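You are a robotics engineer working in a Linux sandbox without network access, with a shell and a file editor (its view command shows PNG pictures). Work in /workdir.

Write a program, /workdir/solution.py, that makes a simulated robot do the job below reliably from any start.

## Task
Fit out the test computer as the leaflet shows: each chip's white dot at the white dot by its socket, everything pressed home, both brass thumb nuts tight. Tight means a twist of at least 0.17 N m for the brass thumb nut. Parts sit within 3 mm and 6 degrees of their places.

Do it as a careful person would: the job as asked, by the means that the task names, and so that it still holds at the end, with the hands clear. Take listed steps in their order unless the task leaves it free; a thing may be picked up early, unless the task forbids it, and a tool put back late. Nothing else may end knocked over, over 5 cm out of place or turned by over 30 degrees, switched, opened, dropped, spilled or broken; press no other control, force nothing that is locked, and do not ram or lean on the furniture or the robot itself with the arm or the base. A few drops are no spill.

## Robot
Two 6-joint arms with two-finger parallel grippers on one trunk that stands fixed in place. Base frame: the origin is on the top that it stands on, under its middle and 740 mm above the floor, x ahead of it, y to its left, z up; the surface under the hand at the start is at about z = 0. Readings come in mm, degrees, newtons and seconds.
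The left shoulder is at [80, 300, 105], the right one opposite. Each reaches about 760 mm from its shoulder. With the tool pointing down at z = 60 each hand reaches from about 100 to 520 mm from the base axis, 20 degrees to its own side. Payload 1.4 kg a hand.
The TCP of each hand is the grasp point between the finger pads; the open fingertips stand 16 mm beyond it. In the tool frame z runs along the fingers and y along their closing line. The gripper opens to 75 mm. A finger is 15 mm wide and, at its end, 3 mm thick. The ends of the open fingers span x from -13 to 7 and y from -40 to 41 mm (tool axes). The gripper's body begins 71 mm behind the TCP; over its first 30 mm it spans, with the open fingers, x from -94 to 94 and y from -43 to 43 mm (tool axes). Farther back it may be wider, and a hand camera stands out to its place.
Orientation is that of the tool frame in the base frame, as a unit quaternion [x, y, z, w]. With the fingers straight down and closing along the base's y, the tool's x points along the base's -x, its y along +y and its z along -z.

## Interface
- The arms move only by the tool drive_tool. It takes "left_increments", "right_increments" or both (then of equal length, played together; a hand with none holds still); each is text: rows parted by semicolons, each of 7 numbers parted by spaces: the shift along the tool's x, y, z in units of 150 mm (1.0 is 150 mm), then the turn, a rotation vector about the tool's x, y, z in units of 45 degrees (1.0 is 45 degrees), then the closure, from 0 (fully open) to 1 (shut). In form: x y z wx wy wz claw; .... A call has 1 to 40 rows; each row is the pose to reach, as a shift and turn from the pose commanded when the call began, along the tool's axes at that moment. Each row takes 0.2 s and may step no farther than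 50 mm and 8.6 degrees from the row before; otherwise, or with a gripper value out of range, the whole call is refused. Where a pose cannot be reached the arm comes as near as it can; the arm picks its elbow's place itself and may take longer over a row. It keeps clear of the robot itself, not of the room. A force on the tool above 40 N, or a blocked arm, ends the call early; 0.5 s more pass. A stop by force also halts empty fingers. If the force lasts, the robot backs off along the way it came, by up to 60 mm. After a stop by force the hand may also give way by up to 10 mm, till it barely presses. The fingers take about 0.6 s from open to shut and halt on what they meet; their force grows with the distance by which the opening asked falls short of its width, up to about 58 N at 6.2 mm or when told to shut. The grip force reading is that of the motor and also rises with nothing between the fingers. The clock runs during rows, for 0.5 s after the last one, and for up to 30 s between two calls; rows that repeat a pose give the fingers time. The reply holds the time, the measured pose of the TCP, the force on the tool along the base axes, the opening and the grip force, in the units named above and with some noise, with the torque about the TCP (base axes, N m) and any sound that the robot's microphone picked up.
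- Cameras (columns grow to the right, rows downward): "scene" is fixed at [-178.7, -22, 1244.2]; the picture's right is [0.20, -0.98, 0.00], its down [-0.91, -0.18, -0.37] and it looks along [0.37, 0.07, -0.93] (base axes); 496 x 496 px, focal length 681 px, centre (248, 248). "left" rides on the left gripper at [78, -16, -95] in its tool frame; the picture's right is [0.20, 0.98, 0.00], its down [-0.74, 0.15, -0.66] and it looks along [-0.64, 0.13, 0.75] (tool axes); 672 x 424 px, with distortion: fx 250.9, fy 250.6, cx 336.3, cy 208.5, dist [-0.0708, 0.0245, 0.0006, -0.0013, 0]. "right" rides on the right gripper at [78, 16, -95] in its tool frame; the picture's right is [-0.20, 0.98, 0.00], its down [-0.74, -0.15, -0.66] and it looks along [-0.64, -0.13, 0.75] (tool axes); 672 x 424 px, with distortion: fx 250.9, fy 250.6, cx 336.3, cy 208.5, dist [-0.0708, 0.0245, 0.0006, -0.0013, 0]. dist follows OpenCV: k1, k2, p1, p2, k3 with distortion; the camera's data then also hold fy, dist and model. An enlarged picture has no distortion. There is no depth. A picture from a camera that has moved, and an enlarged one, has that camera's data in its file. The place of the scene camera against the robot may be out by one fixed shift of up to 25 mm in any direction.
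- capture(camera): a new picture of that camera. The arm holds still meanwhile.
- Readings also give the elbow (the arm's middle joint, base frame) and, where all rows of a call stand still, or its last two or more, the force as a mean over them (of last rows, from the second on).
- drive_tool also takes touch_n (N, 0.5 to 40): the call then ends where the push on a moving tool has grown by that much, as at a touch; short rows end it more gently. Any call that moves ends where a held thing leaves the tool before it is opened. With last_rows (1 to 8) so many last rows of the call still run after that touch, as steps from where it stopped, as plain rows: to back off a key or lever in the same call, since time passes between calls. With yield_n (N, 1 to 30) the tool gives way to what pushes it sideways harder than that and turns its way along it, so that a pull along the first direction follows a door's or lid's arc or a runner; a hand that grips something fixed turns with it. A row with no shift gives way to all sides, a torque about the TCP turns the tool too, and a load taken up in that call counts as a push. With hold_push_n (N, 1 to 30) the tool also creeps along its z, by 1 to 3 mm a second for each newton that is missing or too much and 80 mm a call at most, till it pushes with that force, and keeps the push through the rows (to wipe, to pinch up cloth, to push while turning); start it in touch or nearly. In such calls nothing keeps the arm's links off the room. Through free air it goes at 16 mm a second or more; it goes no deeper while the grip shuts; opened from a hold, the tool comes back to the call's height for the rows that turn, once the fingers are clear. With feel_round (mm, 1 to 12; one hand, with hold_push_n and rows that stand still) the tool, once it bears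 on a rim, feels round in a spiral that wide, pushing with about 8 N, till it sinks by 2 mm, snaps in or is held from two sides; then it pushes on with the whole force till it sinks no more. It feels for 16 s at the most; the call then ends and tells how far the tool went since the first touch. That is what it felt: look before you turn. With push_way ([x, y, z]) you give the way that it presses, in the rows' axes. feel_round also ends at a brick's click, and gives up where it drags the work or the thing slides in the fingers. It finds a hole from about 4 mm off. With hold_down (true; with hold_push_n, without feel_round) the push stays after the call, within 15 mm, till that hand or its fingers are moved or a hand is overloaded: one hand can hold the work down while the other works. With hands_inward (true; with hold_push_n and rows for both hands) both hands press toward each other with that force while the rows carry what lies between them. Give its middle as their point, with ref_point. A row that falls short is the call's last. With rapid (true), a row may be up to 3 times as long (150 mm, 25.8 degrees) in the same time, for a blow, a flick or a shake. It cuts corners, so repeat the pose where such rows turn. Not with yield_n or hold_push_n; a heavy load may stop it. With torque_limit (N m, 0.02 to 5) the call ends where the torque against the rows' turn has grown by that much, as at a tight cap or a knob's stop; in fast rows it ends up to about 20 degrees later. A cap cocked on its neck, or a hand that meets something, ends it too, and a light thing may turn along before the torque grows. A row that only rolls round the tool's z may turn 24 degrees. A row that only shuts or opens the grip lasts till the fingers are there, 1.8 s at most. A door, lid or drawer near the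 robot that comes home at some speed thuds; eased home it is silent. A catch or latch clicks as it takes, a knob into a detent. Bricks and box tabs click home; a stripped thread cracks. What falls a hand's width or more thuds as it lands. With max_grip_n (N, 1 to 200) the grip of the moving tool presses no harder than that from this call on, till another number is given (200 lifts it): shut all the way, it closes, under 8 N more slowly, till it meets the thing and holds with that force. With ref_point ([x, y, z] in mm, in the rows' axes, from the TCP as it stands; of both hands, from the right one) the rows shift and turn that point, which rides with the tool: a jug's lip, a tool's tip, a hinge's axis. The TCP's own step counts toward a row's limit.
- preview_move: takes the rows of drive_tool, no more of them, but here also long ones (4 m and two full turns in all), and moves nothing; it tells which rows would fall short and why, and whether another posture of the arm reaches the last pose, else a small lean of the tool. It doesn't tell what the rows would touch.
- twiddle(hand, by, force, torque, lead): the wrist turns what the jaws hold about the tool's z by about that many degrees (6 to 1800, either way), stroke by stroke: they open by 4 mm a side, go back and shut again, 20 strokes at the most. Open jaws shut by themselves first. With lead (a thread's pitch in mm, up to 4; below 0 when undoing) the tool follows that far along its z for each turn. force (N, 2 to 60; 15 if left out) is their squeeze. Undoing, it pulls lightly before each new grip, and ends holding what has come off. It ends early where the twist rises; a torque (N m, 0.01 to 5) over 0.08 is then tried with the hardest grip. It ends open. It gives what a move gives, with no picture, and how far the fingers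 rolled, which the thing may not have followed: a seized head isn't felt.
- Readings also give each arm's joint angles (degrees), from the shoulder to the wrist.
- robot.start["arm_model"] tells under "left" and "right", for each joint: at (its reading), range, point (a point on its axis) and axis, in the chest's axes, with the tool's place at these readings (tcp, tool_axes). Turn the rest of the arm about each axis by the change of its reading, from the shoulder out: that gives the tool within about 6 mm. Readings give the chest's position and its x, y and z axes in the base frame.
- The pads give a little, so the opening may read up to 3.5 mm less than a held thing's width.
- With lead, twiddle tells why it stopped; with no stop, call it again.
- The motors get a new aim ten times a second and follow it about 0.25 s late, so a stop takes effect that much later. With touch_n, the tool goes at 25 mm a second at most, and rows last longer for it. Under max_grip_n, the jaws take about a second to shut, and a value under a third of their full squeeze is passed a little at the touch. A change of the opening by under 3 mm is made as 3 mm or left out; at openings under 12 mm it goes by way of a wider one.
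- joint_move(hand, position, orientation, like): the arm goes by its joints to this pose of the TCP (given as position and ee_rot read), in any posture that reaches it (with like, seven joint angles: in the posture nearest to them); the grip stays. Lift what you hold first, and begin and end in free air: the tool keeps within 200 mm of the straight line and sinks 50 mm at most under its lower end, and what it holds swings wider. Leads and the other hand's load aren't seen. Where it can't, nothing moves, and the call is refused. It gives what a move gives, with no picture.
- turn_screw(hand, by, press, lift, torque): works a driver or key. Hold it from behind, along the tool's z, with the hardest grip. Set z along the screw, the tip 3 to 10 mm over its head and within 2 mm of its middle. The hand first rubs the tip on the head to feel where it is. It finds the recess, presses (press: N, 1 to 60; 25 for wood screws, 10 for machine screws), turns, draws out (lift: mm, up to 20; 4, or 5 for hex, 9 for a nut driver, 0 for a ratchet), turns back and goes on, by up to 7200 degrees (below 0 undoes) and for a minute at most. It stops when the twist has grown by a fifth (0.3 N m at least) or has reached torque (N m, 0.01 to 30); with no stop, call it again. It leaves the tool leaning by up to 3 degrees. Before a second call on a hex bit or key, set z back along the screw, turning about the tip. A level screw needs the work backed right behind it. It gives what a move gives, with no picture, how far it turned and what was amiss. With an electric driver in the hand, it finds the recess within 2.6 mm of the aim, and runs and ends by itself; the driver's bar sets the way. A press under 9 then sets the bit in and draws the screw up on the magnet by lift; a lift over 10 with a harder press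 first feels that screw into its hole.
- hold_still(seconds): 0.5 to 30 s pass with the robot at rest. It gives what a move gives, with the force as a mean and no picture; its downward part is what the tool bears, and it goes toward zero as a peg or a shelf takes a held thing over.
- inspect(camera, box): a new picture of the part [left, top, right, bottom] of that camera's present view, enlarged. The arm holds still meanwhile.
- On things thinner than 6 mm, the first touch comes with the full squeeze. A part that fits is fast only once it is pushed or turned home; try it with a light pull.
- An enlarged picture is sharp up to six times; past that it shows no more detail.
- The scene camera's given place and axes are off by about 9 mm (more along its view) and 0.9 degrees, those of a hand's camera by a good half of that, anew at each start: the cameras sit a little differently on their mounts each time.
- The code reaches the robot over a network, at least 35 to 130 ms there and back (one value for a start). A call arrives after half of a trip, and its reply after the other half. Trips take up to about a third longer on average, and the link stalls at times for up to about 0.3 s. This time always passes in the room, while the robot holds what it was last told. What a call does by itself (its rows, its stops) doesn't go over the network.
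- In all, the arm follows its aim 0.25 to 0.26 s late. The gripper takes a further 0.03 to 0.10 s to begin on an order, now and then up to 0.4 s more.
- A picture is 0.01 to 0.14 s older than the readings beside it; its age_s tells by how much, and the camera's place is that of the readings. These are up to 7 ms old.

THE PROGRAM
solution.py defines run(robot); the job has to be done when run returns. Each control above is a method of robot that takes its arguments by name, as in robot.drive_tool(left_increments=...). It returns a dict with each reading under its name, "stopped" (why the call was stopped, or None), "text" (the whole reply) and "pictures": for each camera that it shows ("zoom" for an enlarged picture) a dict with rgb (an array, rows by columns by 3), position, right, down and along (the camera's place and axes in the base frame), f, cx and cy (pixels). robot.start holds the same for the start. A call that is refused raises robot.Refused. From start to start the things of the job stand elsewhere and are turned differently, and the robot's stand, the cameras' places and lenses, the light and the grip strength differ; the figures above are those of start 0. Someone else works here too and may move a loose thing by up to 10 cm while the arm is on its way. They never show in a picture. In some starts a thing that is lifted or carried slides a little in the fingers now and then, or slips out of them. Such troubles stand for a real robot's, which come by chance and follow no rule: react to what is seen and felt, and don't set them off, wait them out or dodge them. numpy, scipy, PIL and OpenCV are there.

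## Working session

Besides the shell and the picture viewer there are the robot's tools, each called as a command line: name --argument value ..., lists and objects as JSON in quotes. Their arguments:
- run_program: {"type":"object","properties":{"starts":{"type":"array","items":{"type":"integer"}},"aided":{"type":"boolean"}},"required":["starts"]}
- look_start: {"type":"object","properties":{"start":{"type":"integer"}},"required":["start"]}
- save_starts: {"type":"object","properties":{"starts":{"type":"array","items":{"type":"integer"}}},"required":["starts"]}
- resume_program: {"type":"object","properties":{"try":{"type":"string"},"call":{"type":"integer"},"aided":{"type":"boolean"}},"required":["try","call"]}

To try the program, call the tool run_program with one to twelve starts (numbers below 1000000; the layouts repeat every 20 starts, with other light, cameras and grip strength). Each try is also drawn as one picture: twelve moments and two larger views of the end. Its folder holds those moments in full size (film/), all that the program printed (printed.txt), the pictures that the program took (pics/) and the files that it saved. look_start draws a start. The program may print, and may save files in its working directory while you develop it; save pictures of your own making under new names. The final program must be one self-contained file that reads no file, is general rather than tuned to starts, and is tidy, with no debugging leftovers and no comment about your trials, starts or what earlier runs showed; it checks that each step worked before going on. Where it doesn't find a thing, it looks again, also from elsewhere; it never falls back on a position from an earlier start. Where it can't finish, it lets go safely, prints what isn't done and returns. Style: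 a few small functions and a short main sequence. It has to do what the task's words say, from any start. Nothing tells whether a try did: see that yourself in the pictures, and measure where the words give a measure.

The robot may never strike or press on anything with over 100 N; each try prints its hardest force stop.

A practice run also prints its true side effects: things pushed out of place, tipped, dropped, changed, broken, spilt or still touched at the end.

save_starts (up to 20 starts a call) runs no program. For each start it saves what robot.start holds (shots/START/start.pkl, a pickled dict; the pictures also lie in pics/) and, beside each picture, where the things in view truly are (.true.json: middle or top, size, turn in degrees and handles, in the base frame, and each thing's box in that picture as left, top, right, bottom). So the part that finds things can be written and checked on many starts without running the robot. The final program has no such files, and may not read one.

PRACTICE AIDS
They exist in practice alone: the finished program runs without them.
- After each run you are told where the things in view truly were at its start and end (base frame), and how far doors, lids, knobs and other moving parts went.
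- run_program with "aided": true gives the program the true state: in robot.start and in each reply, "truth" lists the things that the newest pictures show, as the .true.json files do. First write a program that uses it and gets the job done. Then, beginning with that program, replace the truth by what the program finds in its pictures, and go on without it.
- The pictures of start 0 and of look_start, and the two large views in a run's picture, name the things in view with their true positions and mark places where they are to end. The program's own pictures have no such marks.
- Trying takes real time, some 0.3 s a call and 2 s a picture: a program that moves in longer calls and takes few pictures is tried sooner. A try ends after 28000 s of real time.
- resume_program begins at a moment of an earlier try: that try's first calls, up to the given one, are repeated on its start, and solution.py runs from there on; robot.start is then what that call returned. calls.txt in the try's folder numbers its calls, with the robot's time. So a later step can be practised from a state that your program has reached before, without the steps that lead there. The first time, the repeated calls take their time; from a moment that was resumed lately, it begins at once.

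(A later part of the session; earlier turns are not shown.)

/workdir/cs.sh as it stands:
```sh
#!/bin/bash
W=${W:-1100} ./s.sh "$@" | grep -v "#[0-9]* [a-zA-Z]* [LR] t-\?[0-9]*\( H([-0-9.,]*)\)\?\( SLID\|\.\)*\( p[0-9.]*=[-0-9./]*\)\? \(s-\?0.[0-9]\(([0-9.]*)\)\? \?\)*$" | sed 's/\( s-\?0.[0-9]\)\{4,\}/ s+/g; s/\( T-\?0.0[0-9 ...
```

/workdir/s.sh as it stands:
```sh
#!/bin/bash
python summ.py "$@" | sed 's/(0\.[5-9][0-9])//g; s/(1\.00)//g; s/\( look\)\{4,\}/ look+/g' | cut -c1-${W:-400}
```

run_program --starts '[171,170,195,211,163,165,166,167,168,169,173,177]' --aided true

```text
start 171: the program ran to its end; ended at 2122 s after 1079 calls; force stops 0; side effects: none; picture: runs/081_start171/film.png
truly, at the start (base frame, mm): card clamp bar middle [83.0, 100.0, 4.0], turned 127.0 degrees; processor chip middle [172.0, 376.0, 16.0], turned -83.0 degrees; video chip middle [257.0, 427.0, 16.0], turned 97.0 degrees; test rom chip middle [164.0, 449.0, 16.0], turned 97.0 degrees; test rom chip middle [209.0, 448.0, 16.0], turned -83.0 degrees; clock chip middle [217.0, 380.0, 18.0], turned -83.0 degrees; heat sink middle [413.0, 299.0, 6.0], turned -165.0 degrees; blade fuse middle [-23.0, 412.0, 3.0], turned -52.0 degrees; blade fuse middle [126.0, 233.0, 3.0], turned 89.0 degrees; memory module middle [167.0, -54.0, 20.0], turned -108.0 degrees; memory module middle [194.0, -63.0, 20.0], turned -108.0 degrees; memory module middle [221.0, -71.0, 20.0], turned -108.0 degrees; memory module middle [247.0, -80.0, 20.0], turned -108.0 degrees; blue plug-in card middle [314.0, -101.0, 41.0], turned -108.0 degrees; yellow plug-in card middle [346.0, -111.0, 41.0], turned -108.0 degrees; red plug-in card middle [281.0, -91.0, 41.0], turned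 -108.0 degrees
truly, at the end (base frame, mm): card clamp bar middle [311.0, 236.0, 90.0], turned -90.0 degrees; processor chip middle [227.0, 268.0, 20.0], turned -90.0 degrees; test rom chip middle [227.0, 134.0, 20.0], turned -90.0 degrees; test rom chip middle [227.0, 83.0, 20.0], turned -90.0 degrees; clock chip middle [187.0, 272.0, 23.0], turned -90.0 degrees; heat sink middle [227.0, 196.0, 29.0], turned 90.0 degrees; blade fuse middle [189.0, 165.0, 27.0], turned -90.0 degrees; blade fuse middle [189.0, 206.0, 27.0], turned 90.0 degrees; memory module middle [350.0, 112.0, 29.0], turned -90.0 degrees; memory module middle [326.0, 112.0, 29.0], turned -90.0 degrees; memory module middle [302.0, 112.0, 29.0], turned -90.0 degrees; memory module middle [278.0, 112.0, 29.0], turned -90.0 degrees; blue plug-in card middle [284.0, 236.0, 52.0], turned -90.0 degrees; yellow plug-in card middle [310.0, 236.0, 52.0], turned -90.0 degrees; red plug-in card middle [336.0, 235.0, 52.0], turned -90.0 degrees; brass thumb nut middle [360.0, 235.0, 101.0], turned 32.0 degrees
steps done 18
calls 1079 robot s 2122 real 1502 (in calls 1200) cpu 147

start 170: the program ran to its end; ended at 2338 s after 1170 calls; force stops 0; side effects: none; picture: runs/081_start170/film.png
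truly, at the start (base frame, mm): card clamp bar middle [467.0, 375.0, 4.0], turned 6.0 degrees; processor chip middle [123.0, 545.0, 16.0], turned -96.0 degrees; video chip middle [217.0, 575.0, 16.0], turned 84.0 degrees; test rom chip middle [131.0, 618.0, 16.0], turned 84.0 degrees; test rom chip middle [175.0, 606.0, 16.0], turned -96.0 degrees; clock chip middle [168.0, 539.0, 18.0], turned -96.0 degrees; heat sink middle [132.0, 379.0, 6.0], turned 172.0 degrees; blade fuse middle [134.0, 691.0, 3.0], turned -45.0 degrees; blade fuse middle [227.0, 492.0, 4.0], turned -166.0 degrees; memory module middle [181.0, 64.0, 20.0], turned -86.0 degrees; memory module middle [209.0, 66.0, 20.0], turned -86.0 degrees; memory module middle [237.0, 68.0, 20.0], turned -86.0 degrees; memory module middle [265.0, 71.0, 20.0], turned -86.0 degrees; blue plug-in card middle [334.0, 76.0, 41.0], turned -86.0 degrees; yellow plug-in card middle [368.0, 78.0, 41.0], turned -86.0 degrees; red plug-in card middle [301.0, 73.0, 41.0], turned -86.0 degrees
truly, at the end (base frame, mm): card clamp bar middle [362.0, 385.0, 90.0], turned -90.0 degrees; processor chip middle [277.0, 418.0, 20.0], turned -90.0 degrees; video chip middle [277.0, 346.0, 20.0], turned -90.0 degrees; test rom chip middle [277.0, 233.0, 20.0], turned -90.0 degrees; test rom chip middle [277.0, 284.0, 20.0], turned -90.0 degrees; clock chip middle [237.0, 422.0, 23.0], turned -90.0 degrees; heat sink middle [277.0, 346.0, 29.0], turned -90.0 degrees; blade fuse middle [239.0, 314.0, 27.0], turned -90.0 degrees; blade fuse middle [239.0, 356.0, 27.0], turned 90.0 degrees; memory module middle [400.0, 262.0, 29.0], turned -90.0 degrees; memory module middle [376.0, 262.0, 29.0], turned -90.0 degrees; memory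 module middle [352.0, 262.0, 29.0], turned -90.0 degrees; memory module middle [328.0, 262.0, 29.0], turned -90.0 degrees; blue plug-in card middle [334.0, 385.0, 52.0], turned -90.0 degrees; yellow plug-in card middle [360.0, 385.0, 52.0], turned -90.0 degrees; red plug-in card middle [386.0, 384.0, 53.0], turned -90.0 degrees
steps done 18
calls 1170 robot s 2338 real 1609 (in calls 1290) cpu 164

start 195: the program ran to its end; ended at 2123 s after 1052 calls; force stops 0; side effects: none; picture: runs/081_start195/film.png
truly, at the start (base frame, mm): card clamp bar middle [151.0, 489.0, 4.0], turned -139.0 degrees; processor chip middle [245.0, 593.0, 16.0], turned -106.0 degrees; video chip middle [343.0, 607.0, 16.0], turned 74.0 degrees; test rom chip middle [265.0, 664.0, 16.0], turned 74.0 degrees; test rom chip middle [307.0, 645.0, 16.0], turned -106.0 degrees; clock chip middle [288.0, 580.0, 18.0], turned -106.0 degrees; heat sink middle [137.0, 336.0, 6.0], turned 92.0 degrees; blade fuse middle [474.0, 453.0, 3.0], turned 146.0 degrees; blade fuse middle [415.0, 595.0, 9.0], turned 28.0 degrees; memory module middle [108.0, 87.0, 20.0], turned -95.0 degrees; memory module middle [136.0, 85.0, 20.0], turned -95.0 degrees; memory module middle [163.0, 82.0, 20.0], turned -95.0 degrees; memory module middle [191.0, 80.0, 20.0], turned -95.0 degrees; blue plug-in card middle [261.0, 74.0, 41.0], turned -95.0 degrees; yellow plug-in card middle [295.0, 71.0, 41.0], turned -95.0 degrees; red plug-in card middle [227.0, 77.0, 41.0], turned -95.0 degrees
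truly, at the end (base frame, mm): card clamp bar middle [361.0, 385.0, 90.0], turned 90.0 degrees; processor chip middle [277.0, 418.0, 20.0], turned -90.0 degrees; video chip middle [277.0, 346.0, 20.0], turned -90.0 degrees; test rom chip middle [277.0, 233.0, 20.0], turned -90.0 degrees; test rom chip middle [277.0, 284.0, 20.0], turned -90.0 degrees; clock chip middle [237.0, 422.0, 23.0], turned -90.0 degrees; heat sink middle [277.0, 346.0, 29.0], turned 90.0 degrees; blade fuse middle [239.0, 314.0, 27.0], turned -90.0 degrees; blade fuse middle [239.0, 356.0, 27.0], turned 90.0 degrees; memory module middle [328.0, 262.0, 29.0], turned -90.0 degrees; blue plug-in card middle [334.0, 385.0, 52.0], turned -90.0 degrees; yellow plug-in card middle [360.0, 385.0, 52.0], turned -90.0 degrees; red plug-in card middle [386.0, 385.0, 52.0], turned -90.0 degrees; brass thumb nut middle [312.0, 385.0, 101.0], turned 124.0 degrees; brass thumb nut middle [410.0, 385.0, 101.0], turned 9.0 degrees; test computer board middle [315.0, 330.0, 51.0], turned -90.0 degrees
steps done 18
calls 1052 robot s 2123 real 1453 (in calls 1168) cpu 130

start 211: the program ran to its end; ended at 2064 s after 1053 calls; force stops 0; side effects: none; picture: runs/081_start211/film.png
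truly, at the start (base frame, mm): card clamp bar middle [83.0, 100.0, 4.0], turned 127.0 degrees; processor chip middle [172.0, 376.0, 16.0], turned -83.0 degrees; video chip middle [257.0, 427.0, 16.0], turned 97.0 degrees; test rom chip middle [164.0, 449.0, 16.0], turned 97.0 degrees; test rom chip middle [209.0, 448.0, 16.0], turned -83.0 degrees; clock chip middle [217.0, 380.0, 18.0], turned -83.0 degrees; heat sink middle [413.0, 299.0, 6.0], turned -165.0 degrees; blade fuse middle [-23.0, 412.0, 3.0], turned -52.0 degrees; blade fuse middle [126.0, 233.0, 3.0], turned 89.0 degrees; memory module middle [167.0, -54.0, 20.0], turned -108.0 degrees; memory module middle [194.0, -63.0, 20.0], turned -108.0 degrees; memory module middle [221.0, -71.0, 20.0], turned -108.0 degrees; memory module middle [247.0, -80.0, 20.0], turned -108.0 degrees; blue plug-in card middle [314.0, -101.0, 41.0], turned -108.0 degrees; yellow plug-in card middle [346.0, -111.0, 41.0], turned -108.0 degrees; red plug-in card middle [281.0, -91.0, 41.0], turned -108.0 degrees
truly, at the end (base frame, mm): card clamp bar middle [312.0, 236.0, 90.0], turned -90.0 degrees; processor chip middle [227.0, 268.0, 20.0], turned -90.0 degrees; test rom chip middle [227.0, 134.0, 20.0], turned -90.0 degrees; test rom chip middle [227.0, 83.0, 20.0], turned -90.0 degrees; clock chip middle [187.0, 272.0, 23.0], turned -90.0 degrees; heat sink middle [227.0, 196.0, 29.0], turned 90.0 degrees; blade fuse middle [189.0, 164.0, 27.0], turned -90.0 degrees; blade fuse middle [189.0, 206.0, 27.0], turned 90.0 degrees; memory module middle [350.0, 112.0, 29.0], turned -90.0 degrees; memory module middle [326.0, 112.0, 29.0], turned -90.0 degrees; memory module middle [302.0, 112.0, 29.0], turned -90.0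 degrees; memory module middle [278.0, 112.0, 29.0], turned -90.0 degrees; blue plug-in card middle [284.0, 235.0, 52.0], turned -90.0 degrees; yellow plug-in card middle [310.0, 235.0, 52.0], turned -90.0 degrees; red plug-in card middle [336.0, 235.0, 52.0], turned -90.0 degrees; brass thumb nut middle [360.0, 235.0, 101.0], turned -19.0 degrees
steps done 18
calls 1053 robot s 2064 real 1431 (in calls 1134) cpu 139

start 163: the program ran to its end; ended at 2190 s after 1058 calls; force stops 0; side effects: none; picture: runs/081_start163/film.png
truly, at the start (base frame, mm): card clamp bar middle [488.0, 53.0, 4.0], turned 132.0 degrees; processor chip middle [203.0, 541.0, 16.0], turned -102.0 degrees; video chip middle [299.0, 563.0, 16.0], turned 78.0 degrees; test rom chip middle [217.0, 614.0, 16.0], turned 78.0 degrees; test rom chip middle [260.0, 598.0, 16.0], turned -102.0 degrees; clock chip middle [246.0, 531.0, 18.0], turned -102.0 degrees; heat sink middle [456.0, 429.0, 6.0], turned -64.0 degrees; blade fuse middle [165.0, 352.0, 3.0], turned -64.0 degrees; blade fuse middle [437.0, 571.0, 3.0], turned -161.0 degrees; memory module middle [164.0, 63.0, 20.0], turned -83.0 degrees; memory module middle [191.0, 67.0, 20.0], turned -83.0 degrees; memory module middle [219.0, 70.0, 20.0], turned -83.0 degrees; memory module middle [247.0, 74.0, 20.0], turned -83.0 degrees; blue plug-in card middle [316.0, 83.0, 41.0], turned -83.0 degrees; yellow plug-in card middle [350.0, 87.0, 41.0], turned -83.0 degrees; red plug-in card middle [282.0, 79.0, 41.0], turned -83.0 degrees
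truly, at the end (base frame, mm): card clamp bar middle [361.0, 384.0, 90.0], turned -90.0 degrees; processor chip middle [277.0, 418.0, 20.0], turned -90.0 degrees; video chip middle [277.0, 346.0, 20.0], turned -90.0 degrees; test rom chip middle [277.0, 284.0, 20.0], turned -90.0 degrees; clock chip middle [238.0, 422.0, 22.0], turned -90.0 degrees; heat sink middle [277.0, 346.0, 29.0], turned 90.0 degrees; blade fuse middle [239.0, 314.0, 27.0], turned -90.0 degrees; blade fuse middle [239.0, 356.0, 27.0], turned -90.0 degrees; blue plug-in card middle [334.0, 385.0, 52.0], turned -90.0 degrees; yellow plug-in card middle [360.0, 385.0, 52.0], turned -90.0 degrees; red plug-in card middle [386.0, 385.0, 52.0], turned -90.0 degrees; brass thumb nut middle [312.0, 385.0, 101.0], turned 68.0 degrees; brass thumb nut middle [410.0, 385.0, 101.0], turned -22.0 degrees; test computer board middle [315.0, 330.0, 51.0], turned -90.0 degrees; arcade stick case middle [295.0, -400.0, 29.0], turned -90.0 degrees; lever unit middle [440.0, -295.0, 41.0], turned -82.0 degrees
steps done 18
calls 1058 robot s 2190 real 1528 (in calls 1236) cpu 146

start 165: the program ran to its end; ended at 2185 s after 1063 calls; force stops 0; side effects: none; picture: runs/081_start165/film.png
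truly, at the start (base frame, mm): card clamp bar middle [464.0, 65.0, 4.0], turned -12.0 degrees; processor chip middle [233.0, 273.0, 16.0], turned -97.0 degrees; video chip middle [328.0, 302.0, 16.0], turned 83.0 degrees; test rom chip middle [243.0, 346.0, 16.0], turned 83.0 degrees; test rom chip middle [287.0, 334.0, 16.0], turned -97.0 degrees; clock chip middle [278.0, 266.0, 18.0], turned -97.0 degrees; heat sink middle [487.0, 285.0, 6.0], turned -128.0 degrees; blade fuse middle [489.0, 213.0, 3.0], turned 84.0 degrees; blade fuse middle [86.0, 84.0, 3.0], turned 151.0 degrees; memory module middle [269.0, -258.0, 20.0], turned -74.0 degrees; memory module middle [295.0, -251.0, 20.0], turned -74.0 degrees; memory module middle [322.0, -243.0, 20.0], turned -74.0 degrees; memory module middle [349.0, -235.0, 20.0], turned -74.0 degrees; blue plug-in card middle [416.0, -216.0, 41.0], turned -74.0 degrees; yellow plug-in card middle [449.0, -206.0, 41.0], turned -74.0 degrees; red plug-in card middle [384.0, -225.0, 41.0], turned -74.0 degrees
truly, at the end (base frame, mm): card clamp bar middle [361.0, 84.0, 90.0], turned 90.0 degrees; processor chip middle [277.0, 118.0, 20.0], turned -90.0 degrees; video chip middle [277.0, 46.0, 20.0], turned -90.0 degrees; test rom chip middle [277.0, -67.0, 20.0], turned -90.0 degrees; test rom chip middle [277.0, -16.0, 20.0], turned -90.0 degrees; clock chip middle [237.0, 122.0, 23.0], turned -90.0 degrees; heat sink middle [277.0, 46.0, 29.0], turned 90.0 degrees; blade fuse middle [239.0, 14.0, 27.0], turned 90.0 degrees; blade fuse middle [239.0, 56.0, 27.0], turned -90.0 degrees; memory module middle [328.0, -38.0, 29.0], turned -90.0 degrees; memory module middle [352.0, -38.0, 29.0], turned -90.0 degrees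; memory module middle [400.0, -38.0, 29.0], turned -90.0 degrees; memory module middle [376.0, -37.0, 29.0], turned -90.0 degrees; blue plug-in card middle [334.0, 85.0, 52.0], turned -90.0 degrees; yellow plug-in card middle [360.0, 85.0, 52.0], turned -90.0 degrees; red plug-in card middle [386.0, 85.0, 52.0], turned -90.0 degrees
steps done 18
calls 1063 robot s 2185 real 1500 (in calls 1199) cpu 144

start 166: the program ran to its end; ended at 2145 s after 1027 calls; force stops 0; side effects: none; picture: runs/081_start166/film.png
truly, at the start (base frame, mm): card clamp bar middle [451.0, 63.0, 4.0], turned 2.0 degrees; processor chip middle [203.0, 226.0, 16.0], turned -93.0 degrees; video chip middle [295.0, 262.0, 16.0], turned 87.0 degrees; test rom chip middle [207.0, 300.0, 16.0], turned 87.0 degrees; test rom chip middle [251.0, 290.0, 16.0], turned -93.0 degrees; clock chip middle [248.0, 222.0, 18.0], turned -93.0 degrees; heat sink middle [459.0, 330.0, 6.0], turned 49.0 degrees; blade fuse middle [147.0, 27.0, 3.0], turned 143.0 degrees; blade fuse middle [151.0, 112.0, 3.0], turned 65.0 degrees; memory module middle [146.0, -208.0, 20.0], turned -89.0 degrees; memory module middle [174.0, -208.0, 20.0], turned -89.0 degrees; memory module middle [202.0, -208.0, 20.0], turned -89.0 degrees; memory module middle [230.0, -208.0, 20.0], turned -89.0 degrees; blue plug-in card middle [300.0, -207.0, 41.0], turned -89.0 degrees; yellow plug-in card middle [334.0, -207.0, 41.0], turned -89.0 degrees; red plug-in card middle [266.0, -207.0, 41.0], turned -89.0 degrees
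truly, at the end (base frame, mm): card clamp bar middle [361.0, 85.0, 90.0], turned 90.0 degrees; processor chip middle [277.0, 118.0, 20.0], turned -90.0 degrees; test rom chip middle [277.0, -67.0, 20.0], turned -90.0 degrees; test rom chip middle [277.0, -16.0, 20.0], turned -90.0 degrees; clock chip middle [237.0, 122.0, 23.0], turned -90.0 degrees; heat sink middle [277.0, 46.0, 29.0], turned -90.0 degrees; blade fuse middle [239.0, 14.0, 27.0], turned -90.0 degrees; blade fuse middle [239.0, 56.0, 27.0], turned 90.0 degrees; memory module middle [328.0, -38.0, 29.0], turned -90.0 degrees; memory module middle [352.0, -37.0, 29.0], turned -90.0 degrees; memory module middle [376.0, -37.0, 29.0], turned -90.0 degrees; memory module middle [400.0, -38.0, 29.0], turned -90.0 degrees; blue plug-in card middle [334.0, 85.0, 52.0], turned -90.0 degrees; yellow plug-in card middle [360.0, 85.0, 52.0], turned -90.0 degrees; red plug-in card middle [386.0, 85.0, 52.0], turned -90.0 degrees; brass thumb nut middle [410.0, 85.0, 101.0], turned -65.0 degrees
steps done 18
calls 1027 robot s 2145 real 1471 (in calls 1206) cpu 127

start 167: the program ran to its end; ended at 2306 s after 1090 calls; force stops 0; side effects: none; picture: runs/081_start167/film.png
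truly, at the start (base frame, mm): card clamp bar middle [471.0, 41.0, 4.0], turned -23.0 degrees; processor chip middle [243.0, 260.0, 16.0], turned -87.0 degrees; video chip middle [331.0, 305.0, 16.0], turned 93.0 degrees; test rom chip middle [240.0, 334.0, 16.0], turned 93.0 degrees; test rom chip middle [285.0, 329.0, 16.0], turned -87.0 degrees; clock chip middle [312.0, 244.0, 19.0], turned 154.0 degrees; heat sink middle [475.0, 259.0, 6.0], turned 94.0 degrees; blade fuse middle [180.0, 313.0, 3.0], turned -113.0 degrees; blade fuse middle [92.0, 89.0, 3.0], turned 68.0 degrees; memory module middle [202.0, -192.0, 20.0], turned -98.0 degrees; memory module middle [230.0, -195.0, 20.0], turned -98.0 degrees; memory module middle [257.0, -199.0, 20.0], turned -98.0 degrees; memory module middle [285.0, -203.0, 20.0], turned -98.0 degrees; blue plug-in card middle [354.0, -212.0, 41.0], turned -98.0 degrees; yellow plug-in card middle [388.0, -217.0, 41.0], turned -98.0 degrees; red plug-in card middle [321.0, -208.0, 41.0], turned -98.0 degrees
truly, at the end (base frame, mm): card clamp bar middle [362.0, 86.0, 90.0], turned 90.0 degrees; processor chip middle [277.0, 118.0, 20.0], turned -90.0 degrees; video chip middle [277.0, 46.0, 20.0], turned -90.0 degrees; test rom chip middle [277.0, -67.0, 20.0], turned -90.0 degrees; test rom chip middle [277.0, -16.0, 20.0], turned -90.0 degrees; clock chip middle [237.0, 122.0, 23.0], turned -90.0 degrees; heat sink middle [277.0, 46.0, 29.0], turned -90.0 degrees; blade fuse middle [239.0, 14.0, 27.0], turned -90.0 degrees; blade fuse middle [239.0, 56.0, 27.0], turned -90.0 degrees; memory module middle [328.0, -37.0, 29.0], turned -90.0 degrees; memory module middle [352.0, -37.0, 29.0], turned -90.0 degrees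; memory module middle [376.0, -38.0, 29.0], turned -90.0 degrees; memory module middle [400.0, -38.0, 29.0], turned -90.0 degrees; blue plug-in card middle [334.0, 85.0, 52.0], turned -90.0 degrees; yellow plug-in card middle [360.0, 85.0, 52.0], turned -90.0 degrees; red plug-in card middle [386.0, 85.0, 52.0], turned -90.0 degrees
steps done 18
calls 1090 robot s 2306 real 1523 (in calls 1252) cpu 132

start 168: the program ran to its end; ended at 2169 s after 1115 calls; force stops 1, the hardest at 40 N; side effects: none; picture: runs/081_start168/film.png
truly, at the start (base frame, mm): card clamp bar middle [472.0, 277.0, 4.0], turned 11.0 degrees; processor chip middle [240.0, 422.0, 16.0], turned -90.0 degrees; video chip middle [330.0, 463.0, 16.0], turned 90.0 degrees; test rom chip middle [240.0, 496.0, 16.0], turned 90.0 degrees; test rom chip middle [285.0, 489.0, 16.0], turned -90.0 degrees; clock chip middle [305.0, 407.0, 12.0], turned 106.0 degrees; heat sink middle [463.0, 471.0, 6.0], turned -91.0 degrees; blade fuse middle [328.0, 574.0, 3.0], turned -137.0 degrees; blade fuse middle [273.0, 568.0, 3.0], turned 95.0 degrees; memory module middle [218.0, -53.0, 20.0], turned -76.0 degrees; memory module middle [245.0, -46.0, 20.0], turned -76.0 degrees; memory module middle [272.0, -40.0, 20.0], turned -76.0 degrees; memory module middle [300.0, -33.0, 20.0], turned -76.0 degrees; blue plug-in card middle [367.0, -17.0, 41.0], turned -76.0 degrees; yellow plug-in card middle [400.0, -9.0, 41.0], turned -76.0 degrees; red plug-in card middle [334.0, -25.0, 41.0], turned -76.0 degrees
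truly, at the end (base frame, mm): card clamp bar middle [362.0, 285.0, 90.0], turned 90.0 degrees; processor chip middle [277.0, 318.0, 20.0], turned -90.0 degrees; video chip middle [277.0, 246.0, 20.0], turned -90.0 degrees; test rom chip middle [277.0, 184.0, 20.0], turned -90.0 degrees; test rom chip middle [277.0, 133.0, 20.0], turned -90.0 degrees; clock chip middle [237.0, 322.0, 23.0], turned -90.0 degrees; heat sink middle [277.0, 246.0, 29.0], turned -90.0 degrees; blade fuse middle [239.0, 256.0, 27.0], turned 90.0 degrees; blade fuse middle [239.0, 214.0, 27.0], turned 90.0 degrees; memory module middle [400.0, 162.0, 29.0], turned -90.0 degrees; memory module middle [376.0, 162.0, 29.0], turned -90.0 degrees; memory module middle [352.0, 162.0, 29.0], turned -90.0 degrees; memory module middle [328.0, 162.0, 29.0], turned -90.0 degrees; blue plug-in card middle [334.0, 285.0, 52.0], turned -90.0 degrees; yellow plug-in card middle [360.0, 285.0, 52.0], turned -90.0 degrees; red plug-in card middle [386.0, 285.0, 52.0], turned -90.0 degrees
steps done 18
calls 1115 robot s 2169 real 1470 (in calls 1200) cpu 132

start 169: the program ran to its end; ended at 2340 s after 1120 calls; force stops 0; side effects: none; picture: runs/081_start169/film.png
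truly, at the start (base frame, mm): card clamp bar middle [466.0, 159.0, 4.0], turned 174.0 degrees; processor chip middle [240.0, 222.0, 16.0], turned -90.0 degrees; video chip middle [330.0, 263.0, 16.0], turned 90.0 degrees; test rom chip middle [240.0, 296.0, 16.0], turned 90.0 degrees; test rom chip middle [285.0, 289.0, 16.0], turned -90.0 degrees; clock chip middle [285.0, 221.0, 18.0], turned -90.0 degrees; heat sink middle [340.0, 380.0, 6.0], turned 10.0 degrees; blade fuse middle [129.0, 319.0, 3.0], turned 87.0 degrees; blade fuse middle [363.0, 181.0, 3.0], turned -69.0 degrees; memory module middle [180.0, -194.0, 20.0], turned -102.0 degrees; memory module middle [208.0, -200.0, 20.0], turned -102.0 degrees; memory module middle [235.0, -206.0, 20.0], turned -102.0 degrees; memory module middle [262.0, -211.0, 20.0], turned -102.0 degrees; blue plug-in card middle [331.0, -225.0, 41.0], turned -102.0 degrees; yellow plug-in card middle [364.0, -232.0, 41.0], turned -102.0 degrees; red plug-in card middle [297.0, -219.0, 41.0], turned -102.0 degrees
truly, at the end (base frame, mm): card clamp bar middle [360.0, 85.0, 90.0], turned -90.0 degrees; processor chip middle [277.0, 118.0, 20.0], turned -90.0 degrees; video chip middle [277.0, 46.0, 20.0], turned -90.0 degrees; test rom chip middle [277.0, -67.0, 20.0], turned -89.0 degrees; test rom chip middle [277.0, -16.0, 20.0], turned -90.0 degrees; clock chip middle [237.0, 122.0, 23.0], turned -89.0 degrees; heat sink middle [277.0, 46.0, 29.0], turned -90.0 degrees; blade fuse middle [239.0, 56.0, 27.0], turned 90.0 degrees; blade fuse middle [239.0, 14.0, 27.0], turned -90.0 degrees; memory module middle [328.0, -38.0, 29.0], turned -90.0 degrees; memory module middle [352.0, -38.0, 29.0], turned -90.0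 degrees; memory module middle [376.0, -38.0, 29.0], turned -90.0 degrees; memory module middle [400.0, -37.0, 29.0], turned -90.0 degrees; blue plug-in card middle [334.0, 85.0, 52.0], turned -90.0 degrees; yellow plug-in card middle [360.0, 85.0, 52.0], turned -90.0 degrees; red plug-in card middle [386.0, 85.0, 52.0], turned -90.0 degrees
steps done 18
calls 1120 robot s 2340 real 1555 (in calls 1291) cpu 136

start 173: the program ran to its end; ended at 2097 s after 1033 calls; force stops 0; side effects: none; picture: runs/081_start173/film.png
truly, at the start (base frame, mm): card clamp bar middle [467.0, 111.0, 4.0], turned 20.0 degrees; processor chip middle [244.0, 211.0, 16.0], turned -86.0 degrees; video chip middle [331.0, 257.0, 16.0], turned 94.0 degrees; test rom chip middle [239.0, 284.0, 16.0], turned 94.0 degrees; test rom chip middle [285.0, 280.0, 16.0], turned -86.0 degrees; clock chip middle [289.0, 212.0, 18.0], turned -86.0 degrees; heat sink middle [474.0, 253.0, 6.0], turned -95.0 degrees; blade fuse middle [256.0, 391.0, 3.0], turned -31.0 degrees; blade fuse middle [164.0, 208.0, 3.0], turned -29.0 degrees; memory module middle [159.0, -190.0, 20.0], turned -86.0 degrees; memory module middle [187.0, -188.0, 20.0], turned -86.0 degrees; memory module middle [215.0, -186.0, 20.0], turned -86.0 degrees; memory module middle [242.0, -184.0, 20.0], turned -86.0 degrees; blue plug-in card middle [312.0, -179.0, 41.0], turned -86.0 degrees; yellow plug-in card middle [346.0, -177.0, 41.0], turned -86.0 degrees; red plug-in card middle [278.0, -181.0, 41.0], turned -86.0 degrees
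truly, at the end (base frame, mm): card clamp bar middle [362.0, 85.0, 90.0], turned 90.0 degrees; processor chip middle [277.0, 118.0, 20.0], turned -90.0 degrees; video chip middle [277.0, 46.0, 20.0], turned -90.0 degrees; test rom chip middle [277.0, -67.0, 20.0], turned -90.0 degrees; test rom chip middle [277.0, -16.0, 20.0], turned -90.0 degrees; clock chip middle [237.0, 122.0, 23.0], turned -90.0 degrees; heat sink middle [277.0, 46.0, 29.0], turned 90.0 degrees; blade fuse middle [239.0, 14.0, 27.0], turned -90.0 degrees; blade fuse middle [239.0, 56.0, 27.0], turned -90.0 degrees; memory module middle [328.0, -38.0, 29.0], turned -90.0 degrees; memory module middle [352.0, -38.0, 29.0], turned -90.0 degrees; memory module middle [376.0, -37.0, 29.0], turned -90.0 degrees; memory module middle [400.0, -37.0, 29.0], turned -90.0 degrees; blue plug-in card middle [334.0, 85.0, 52.0], turned -90.0 degrees; yellow plug-in card middle [360.0, 85.0, 52.0], turned -90.0 degrees; red plug-in card middle [386.0, 85.0, 52.0], turned -90.0 degrees
steps done 18
calls 1033 robot s 2097 real 1450 (in calls 1159) cpu 136

start 177: the program ran to its end; ended at 2130 s after 1078 calls; force stops 0; side effects: none; picture: runs/081_start177/film.png
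truly, at the start (base frame, mm): card clamp bar middle [451.0, 208.0, 4.0], turned 5.0 degrees; processor chip middle [197.0, 369.0, 16.0], turned -93.0 degrees; video chip middle [289.0, 404.0, 16.0], turned 87.0 degrees; test rom chip middle [201.0, 442.0, 16.0], turned 87.0 degrees; test rom chip middle [246.0, 433.0, 16.0], turned -93.0 degrees; clock chip middle [242.0, 365.0, 18.0], turned -93.0 degrees; heat sink middle [413.0, 514.0, 6.0], turned 10.0 degrees; blade fuse middle [418.0, 357.0, 3.0], turned -165.0 degrees; blade fuse middle [337.0, 498.0, 3.0], turned -59.0 degrees; memory module middle [165.0, -73.0, 20.0], turned -82.0 degrees; memory module middle [193.0, -69.0, 20.0], turned -82.0 degrees; memory module middle [221.0, -65.0, 20.0], turned -82.0 degrees; memory module middle [249.0, -61.0, 20.0], turned -82.0 degrees; blue plug-in card middle [318.0, -52.0, 41.0], turned -82.0 degrees; yellow plug-in card middle [351.0, -47.0, 41.0], turned -82.0 degrees; red plug-in card middle [284.0, -56.0, 41.0], turned -82.0 degrees
truly, at the end (base frame, mm): card clamp bar middle [361.0, 235.0, 90.0], turned 90.0 degrees; processor chip middle [277.0, 268.0, 20.0], turned -90.0 degrees; video chip middle [277.0, 196.0, 20.0], turned -90.0 degrees; test rom chip middle [277.0, 134.0, 20.0], turned -90.0 degrees; clock chip middle [237.0, 272.0, 23.0], turned -90.0 degrees; heat sink middle [277.0, 196.0, 29.0], turned -90.0 degrees; blade fuse middle [239.0, 206.0, 27.0], turned 90.0 degrees; blade fuse middle [239.0, 164.0, 27.0], turned -90.0 degrees; blue plug-in card middle [334.0, 235.0, 52.0], turned -90.0 degrees; yellow plug-in card middle [360.0, 235.0, 52.0], turned -90.0 degrees; red plug-in card middle [386.0, 235.0, 52.0], turned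 -90.0 degrees; brass thumb nut middle [410.0, 235.0, 101.0], turned 17.0 degrees; brass thumb nut middle [312.0, 235.0, 101.0], turned -49.0 degrees; control panel middle [355.0, -288.0, 28.0], turned 0.0 degrees; panel rest middle [355.0, -288.0, 13.0], turned 0.0 degrees; test computer board middle [315.0, 180.0, 51.0], turned -90.0 degrees
steps done 18
calls 1078 robot s 2130 real 1467 (in calls 1172) cpu 148
```

```bash
cd /workdir && W=330 ./cs.sh '081_*' | grep "==\|!!\|stopped"
```

```text
== 081_start163
128 #0 proce L(relay) t-20 !!@131 Lost('the processor is not where it was') look L t-0.. s-0.1
668 #13 yello L t-0 H(0.7,0.3,0.2)... SLID p26=5.8/4.6 p26=5.3/4.5 s2.6 s2.6 !!@710 Trouble('the yellow card is not home') L t-0 H(-0.0,-0.4,-0.1)... p26=0.5/5.7 s0.1
919 #17 thumb L t-0 !!@922 Lost('the thumb nut is not where it was') look look L t-0 D(0.2,-0.2) H(-0.5,0.5,0.1)... p-4=6.5 strokeleft..29 s6.5 s5.4 s4.7 s4.2 s3.6 s3.0 s2.5 s1.8 s1.4 s0.6 T0+ T0.16 s0.1 T0.26 s0.1 T0.25
== 081_start165
426 #7 heat L t-10 !!@431 Lost('the heat sink is not where it was') look look L t-0 D(-1.8,-2.1)... s-0.3
== 081_start166
269 #5 fuse L t-0 !!@274 Lost('the fuse is not where it was') look look L t-0 D(3.2,1.6) D(-1.5,-0.5) H(-0.3,0.6,-4.1)? stood-63 H(0.9,-0.9,5.4) stood-9 H(0.2,-0.1,0.7).. p20=0.4/5.8 s-0.1
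== 081_start167
== 081_start168
682 #12 red L t-10 H(-0.7,-0.0,-0.3)... <stopped in row 12 (left hand):@712> p26=0.4/6.2 s-0.4
== 081_start169
157 #2 ROM L t-0..... s3.3 !!@198 Trouble('the ROM is not home') R t-10... s-0.1
== 081_start170
425 #6 fuse L(relay) t-46 !!@428 Lost('the fuse is not where it was') look look look L(DRAG) t0 look+ L(relay) t-20 D(2.4,2.9) D(0.0,-0.0) L t-0 D(1.1,1.9) D(0.3,-0.5) H(-3.0,2.6,-4.5) stood-91 H(2.2,-5.2,-2.1) stood-34 H(-2.7,3.4,-2.6) stood-3 H(1.5,-3.3,-2.6)... p20=0.6/5.1 s0.3
== 081_start171
357 #6 fuse L(DRAG) t30 look look L t-0 D(2.8,5.6) <None@393> D(1.8,3.9) <None@402> D(3.5,6.6) !!@410 Trouble("the fingers can't be set beside the fuse") <None@411> L t-0 D(2.8,4.9) <None@433> !!@434 Trouble('the fingers do not get round the fuse') L(DRAG) t-0 look look L t-0 D(2.8,2.8) D(0.1,-0.2) H(-1.8,1.2,-2.7) stood-90 H(-0
== 081_start173
== 081_start177
102 #0 proce L t-0... s3.2 s3.0 s3.2 s3.2 !!@148 Trouble('the processor is not home') L t-10... s-0.1
457 #7 heat L t-0 D(-2.1,0.1) SLID.. s1.3 s1.3 !!@488 Trouble('the heat sink is not home') L t-15.. s-0.5
935 #17 thumb L t-30 !!@938 Lost('the thumb nut is not where it was') look+ L t-46 D(-0.0,0.4) H(-3.9,5.3,-2.8). SLID.. p-4=6.0 strokeleft..29 s5.8 s5.1 s4.6 s4.0 s3.3 s2.8 s2.3 s1.7 s1.2 s0.5 T0+ T0.28 s-0.1 T0.40
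== 081_start195
468 #7 heat L(DRAG) t15 look look L t-0 D(-0.5,0.4) <None@494> !!@495 Trouble('the arm was stopped on its way') L t15 D(-1.4,1.5).. s-0.6
== 081_start211
359 #6 fuse L(DRAG) t30 look look L t-0 <None@386> D(2.7,5.4) <None@395> !!@396 Trouble('the fingers do not get round the fuse') L(DRAG) t0 look look L t-0 D(2.1,2.1) D(0.5,0.6) H(-2.7,2.2,-3.6) stood-91 H(2.0,-3.8,-1.5) stood-32 H(-0.1,0.0,-0.2).. SLID. SLID p20=-0.3/5.5 s-0.1
```

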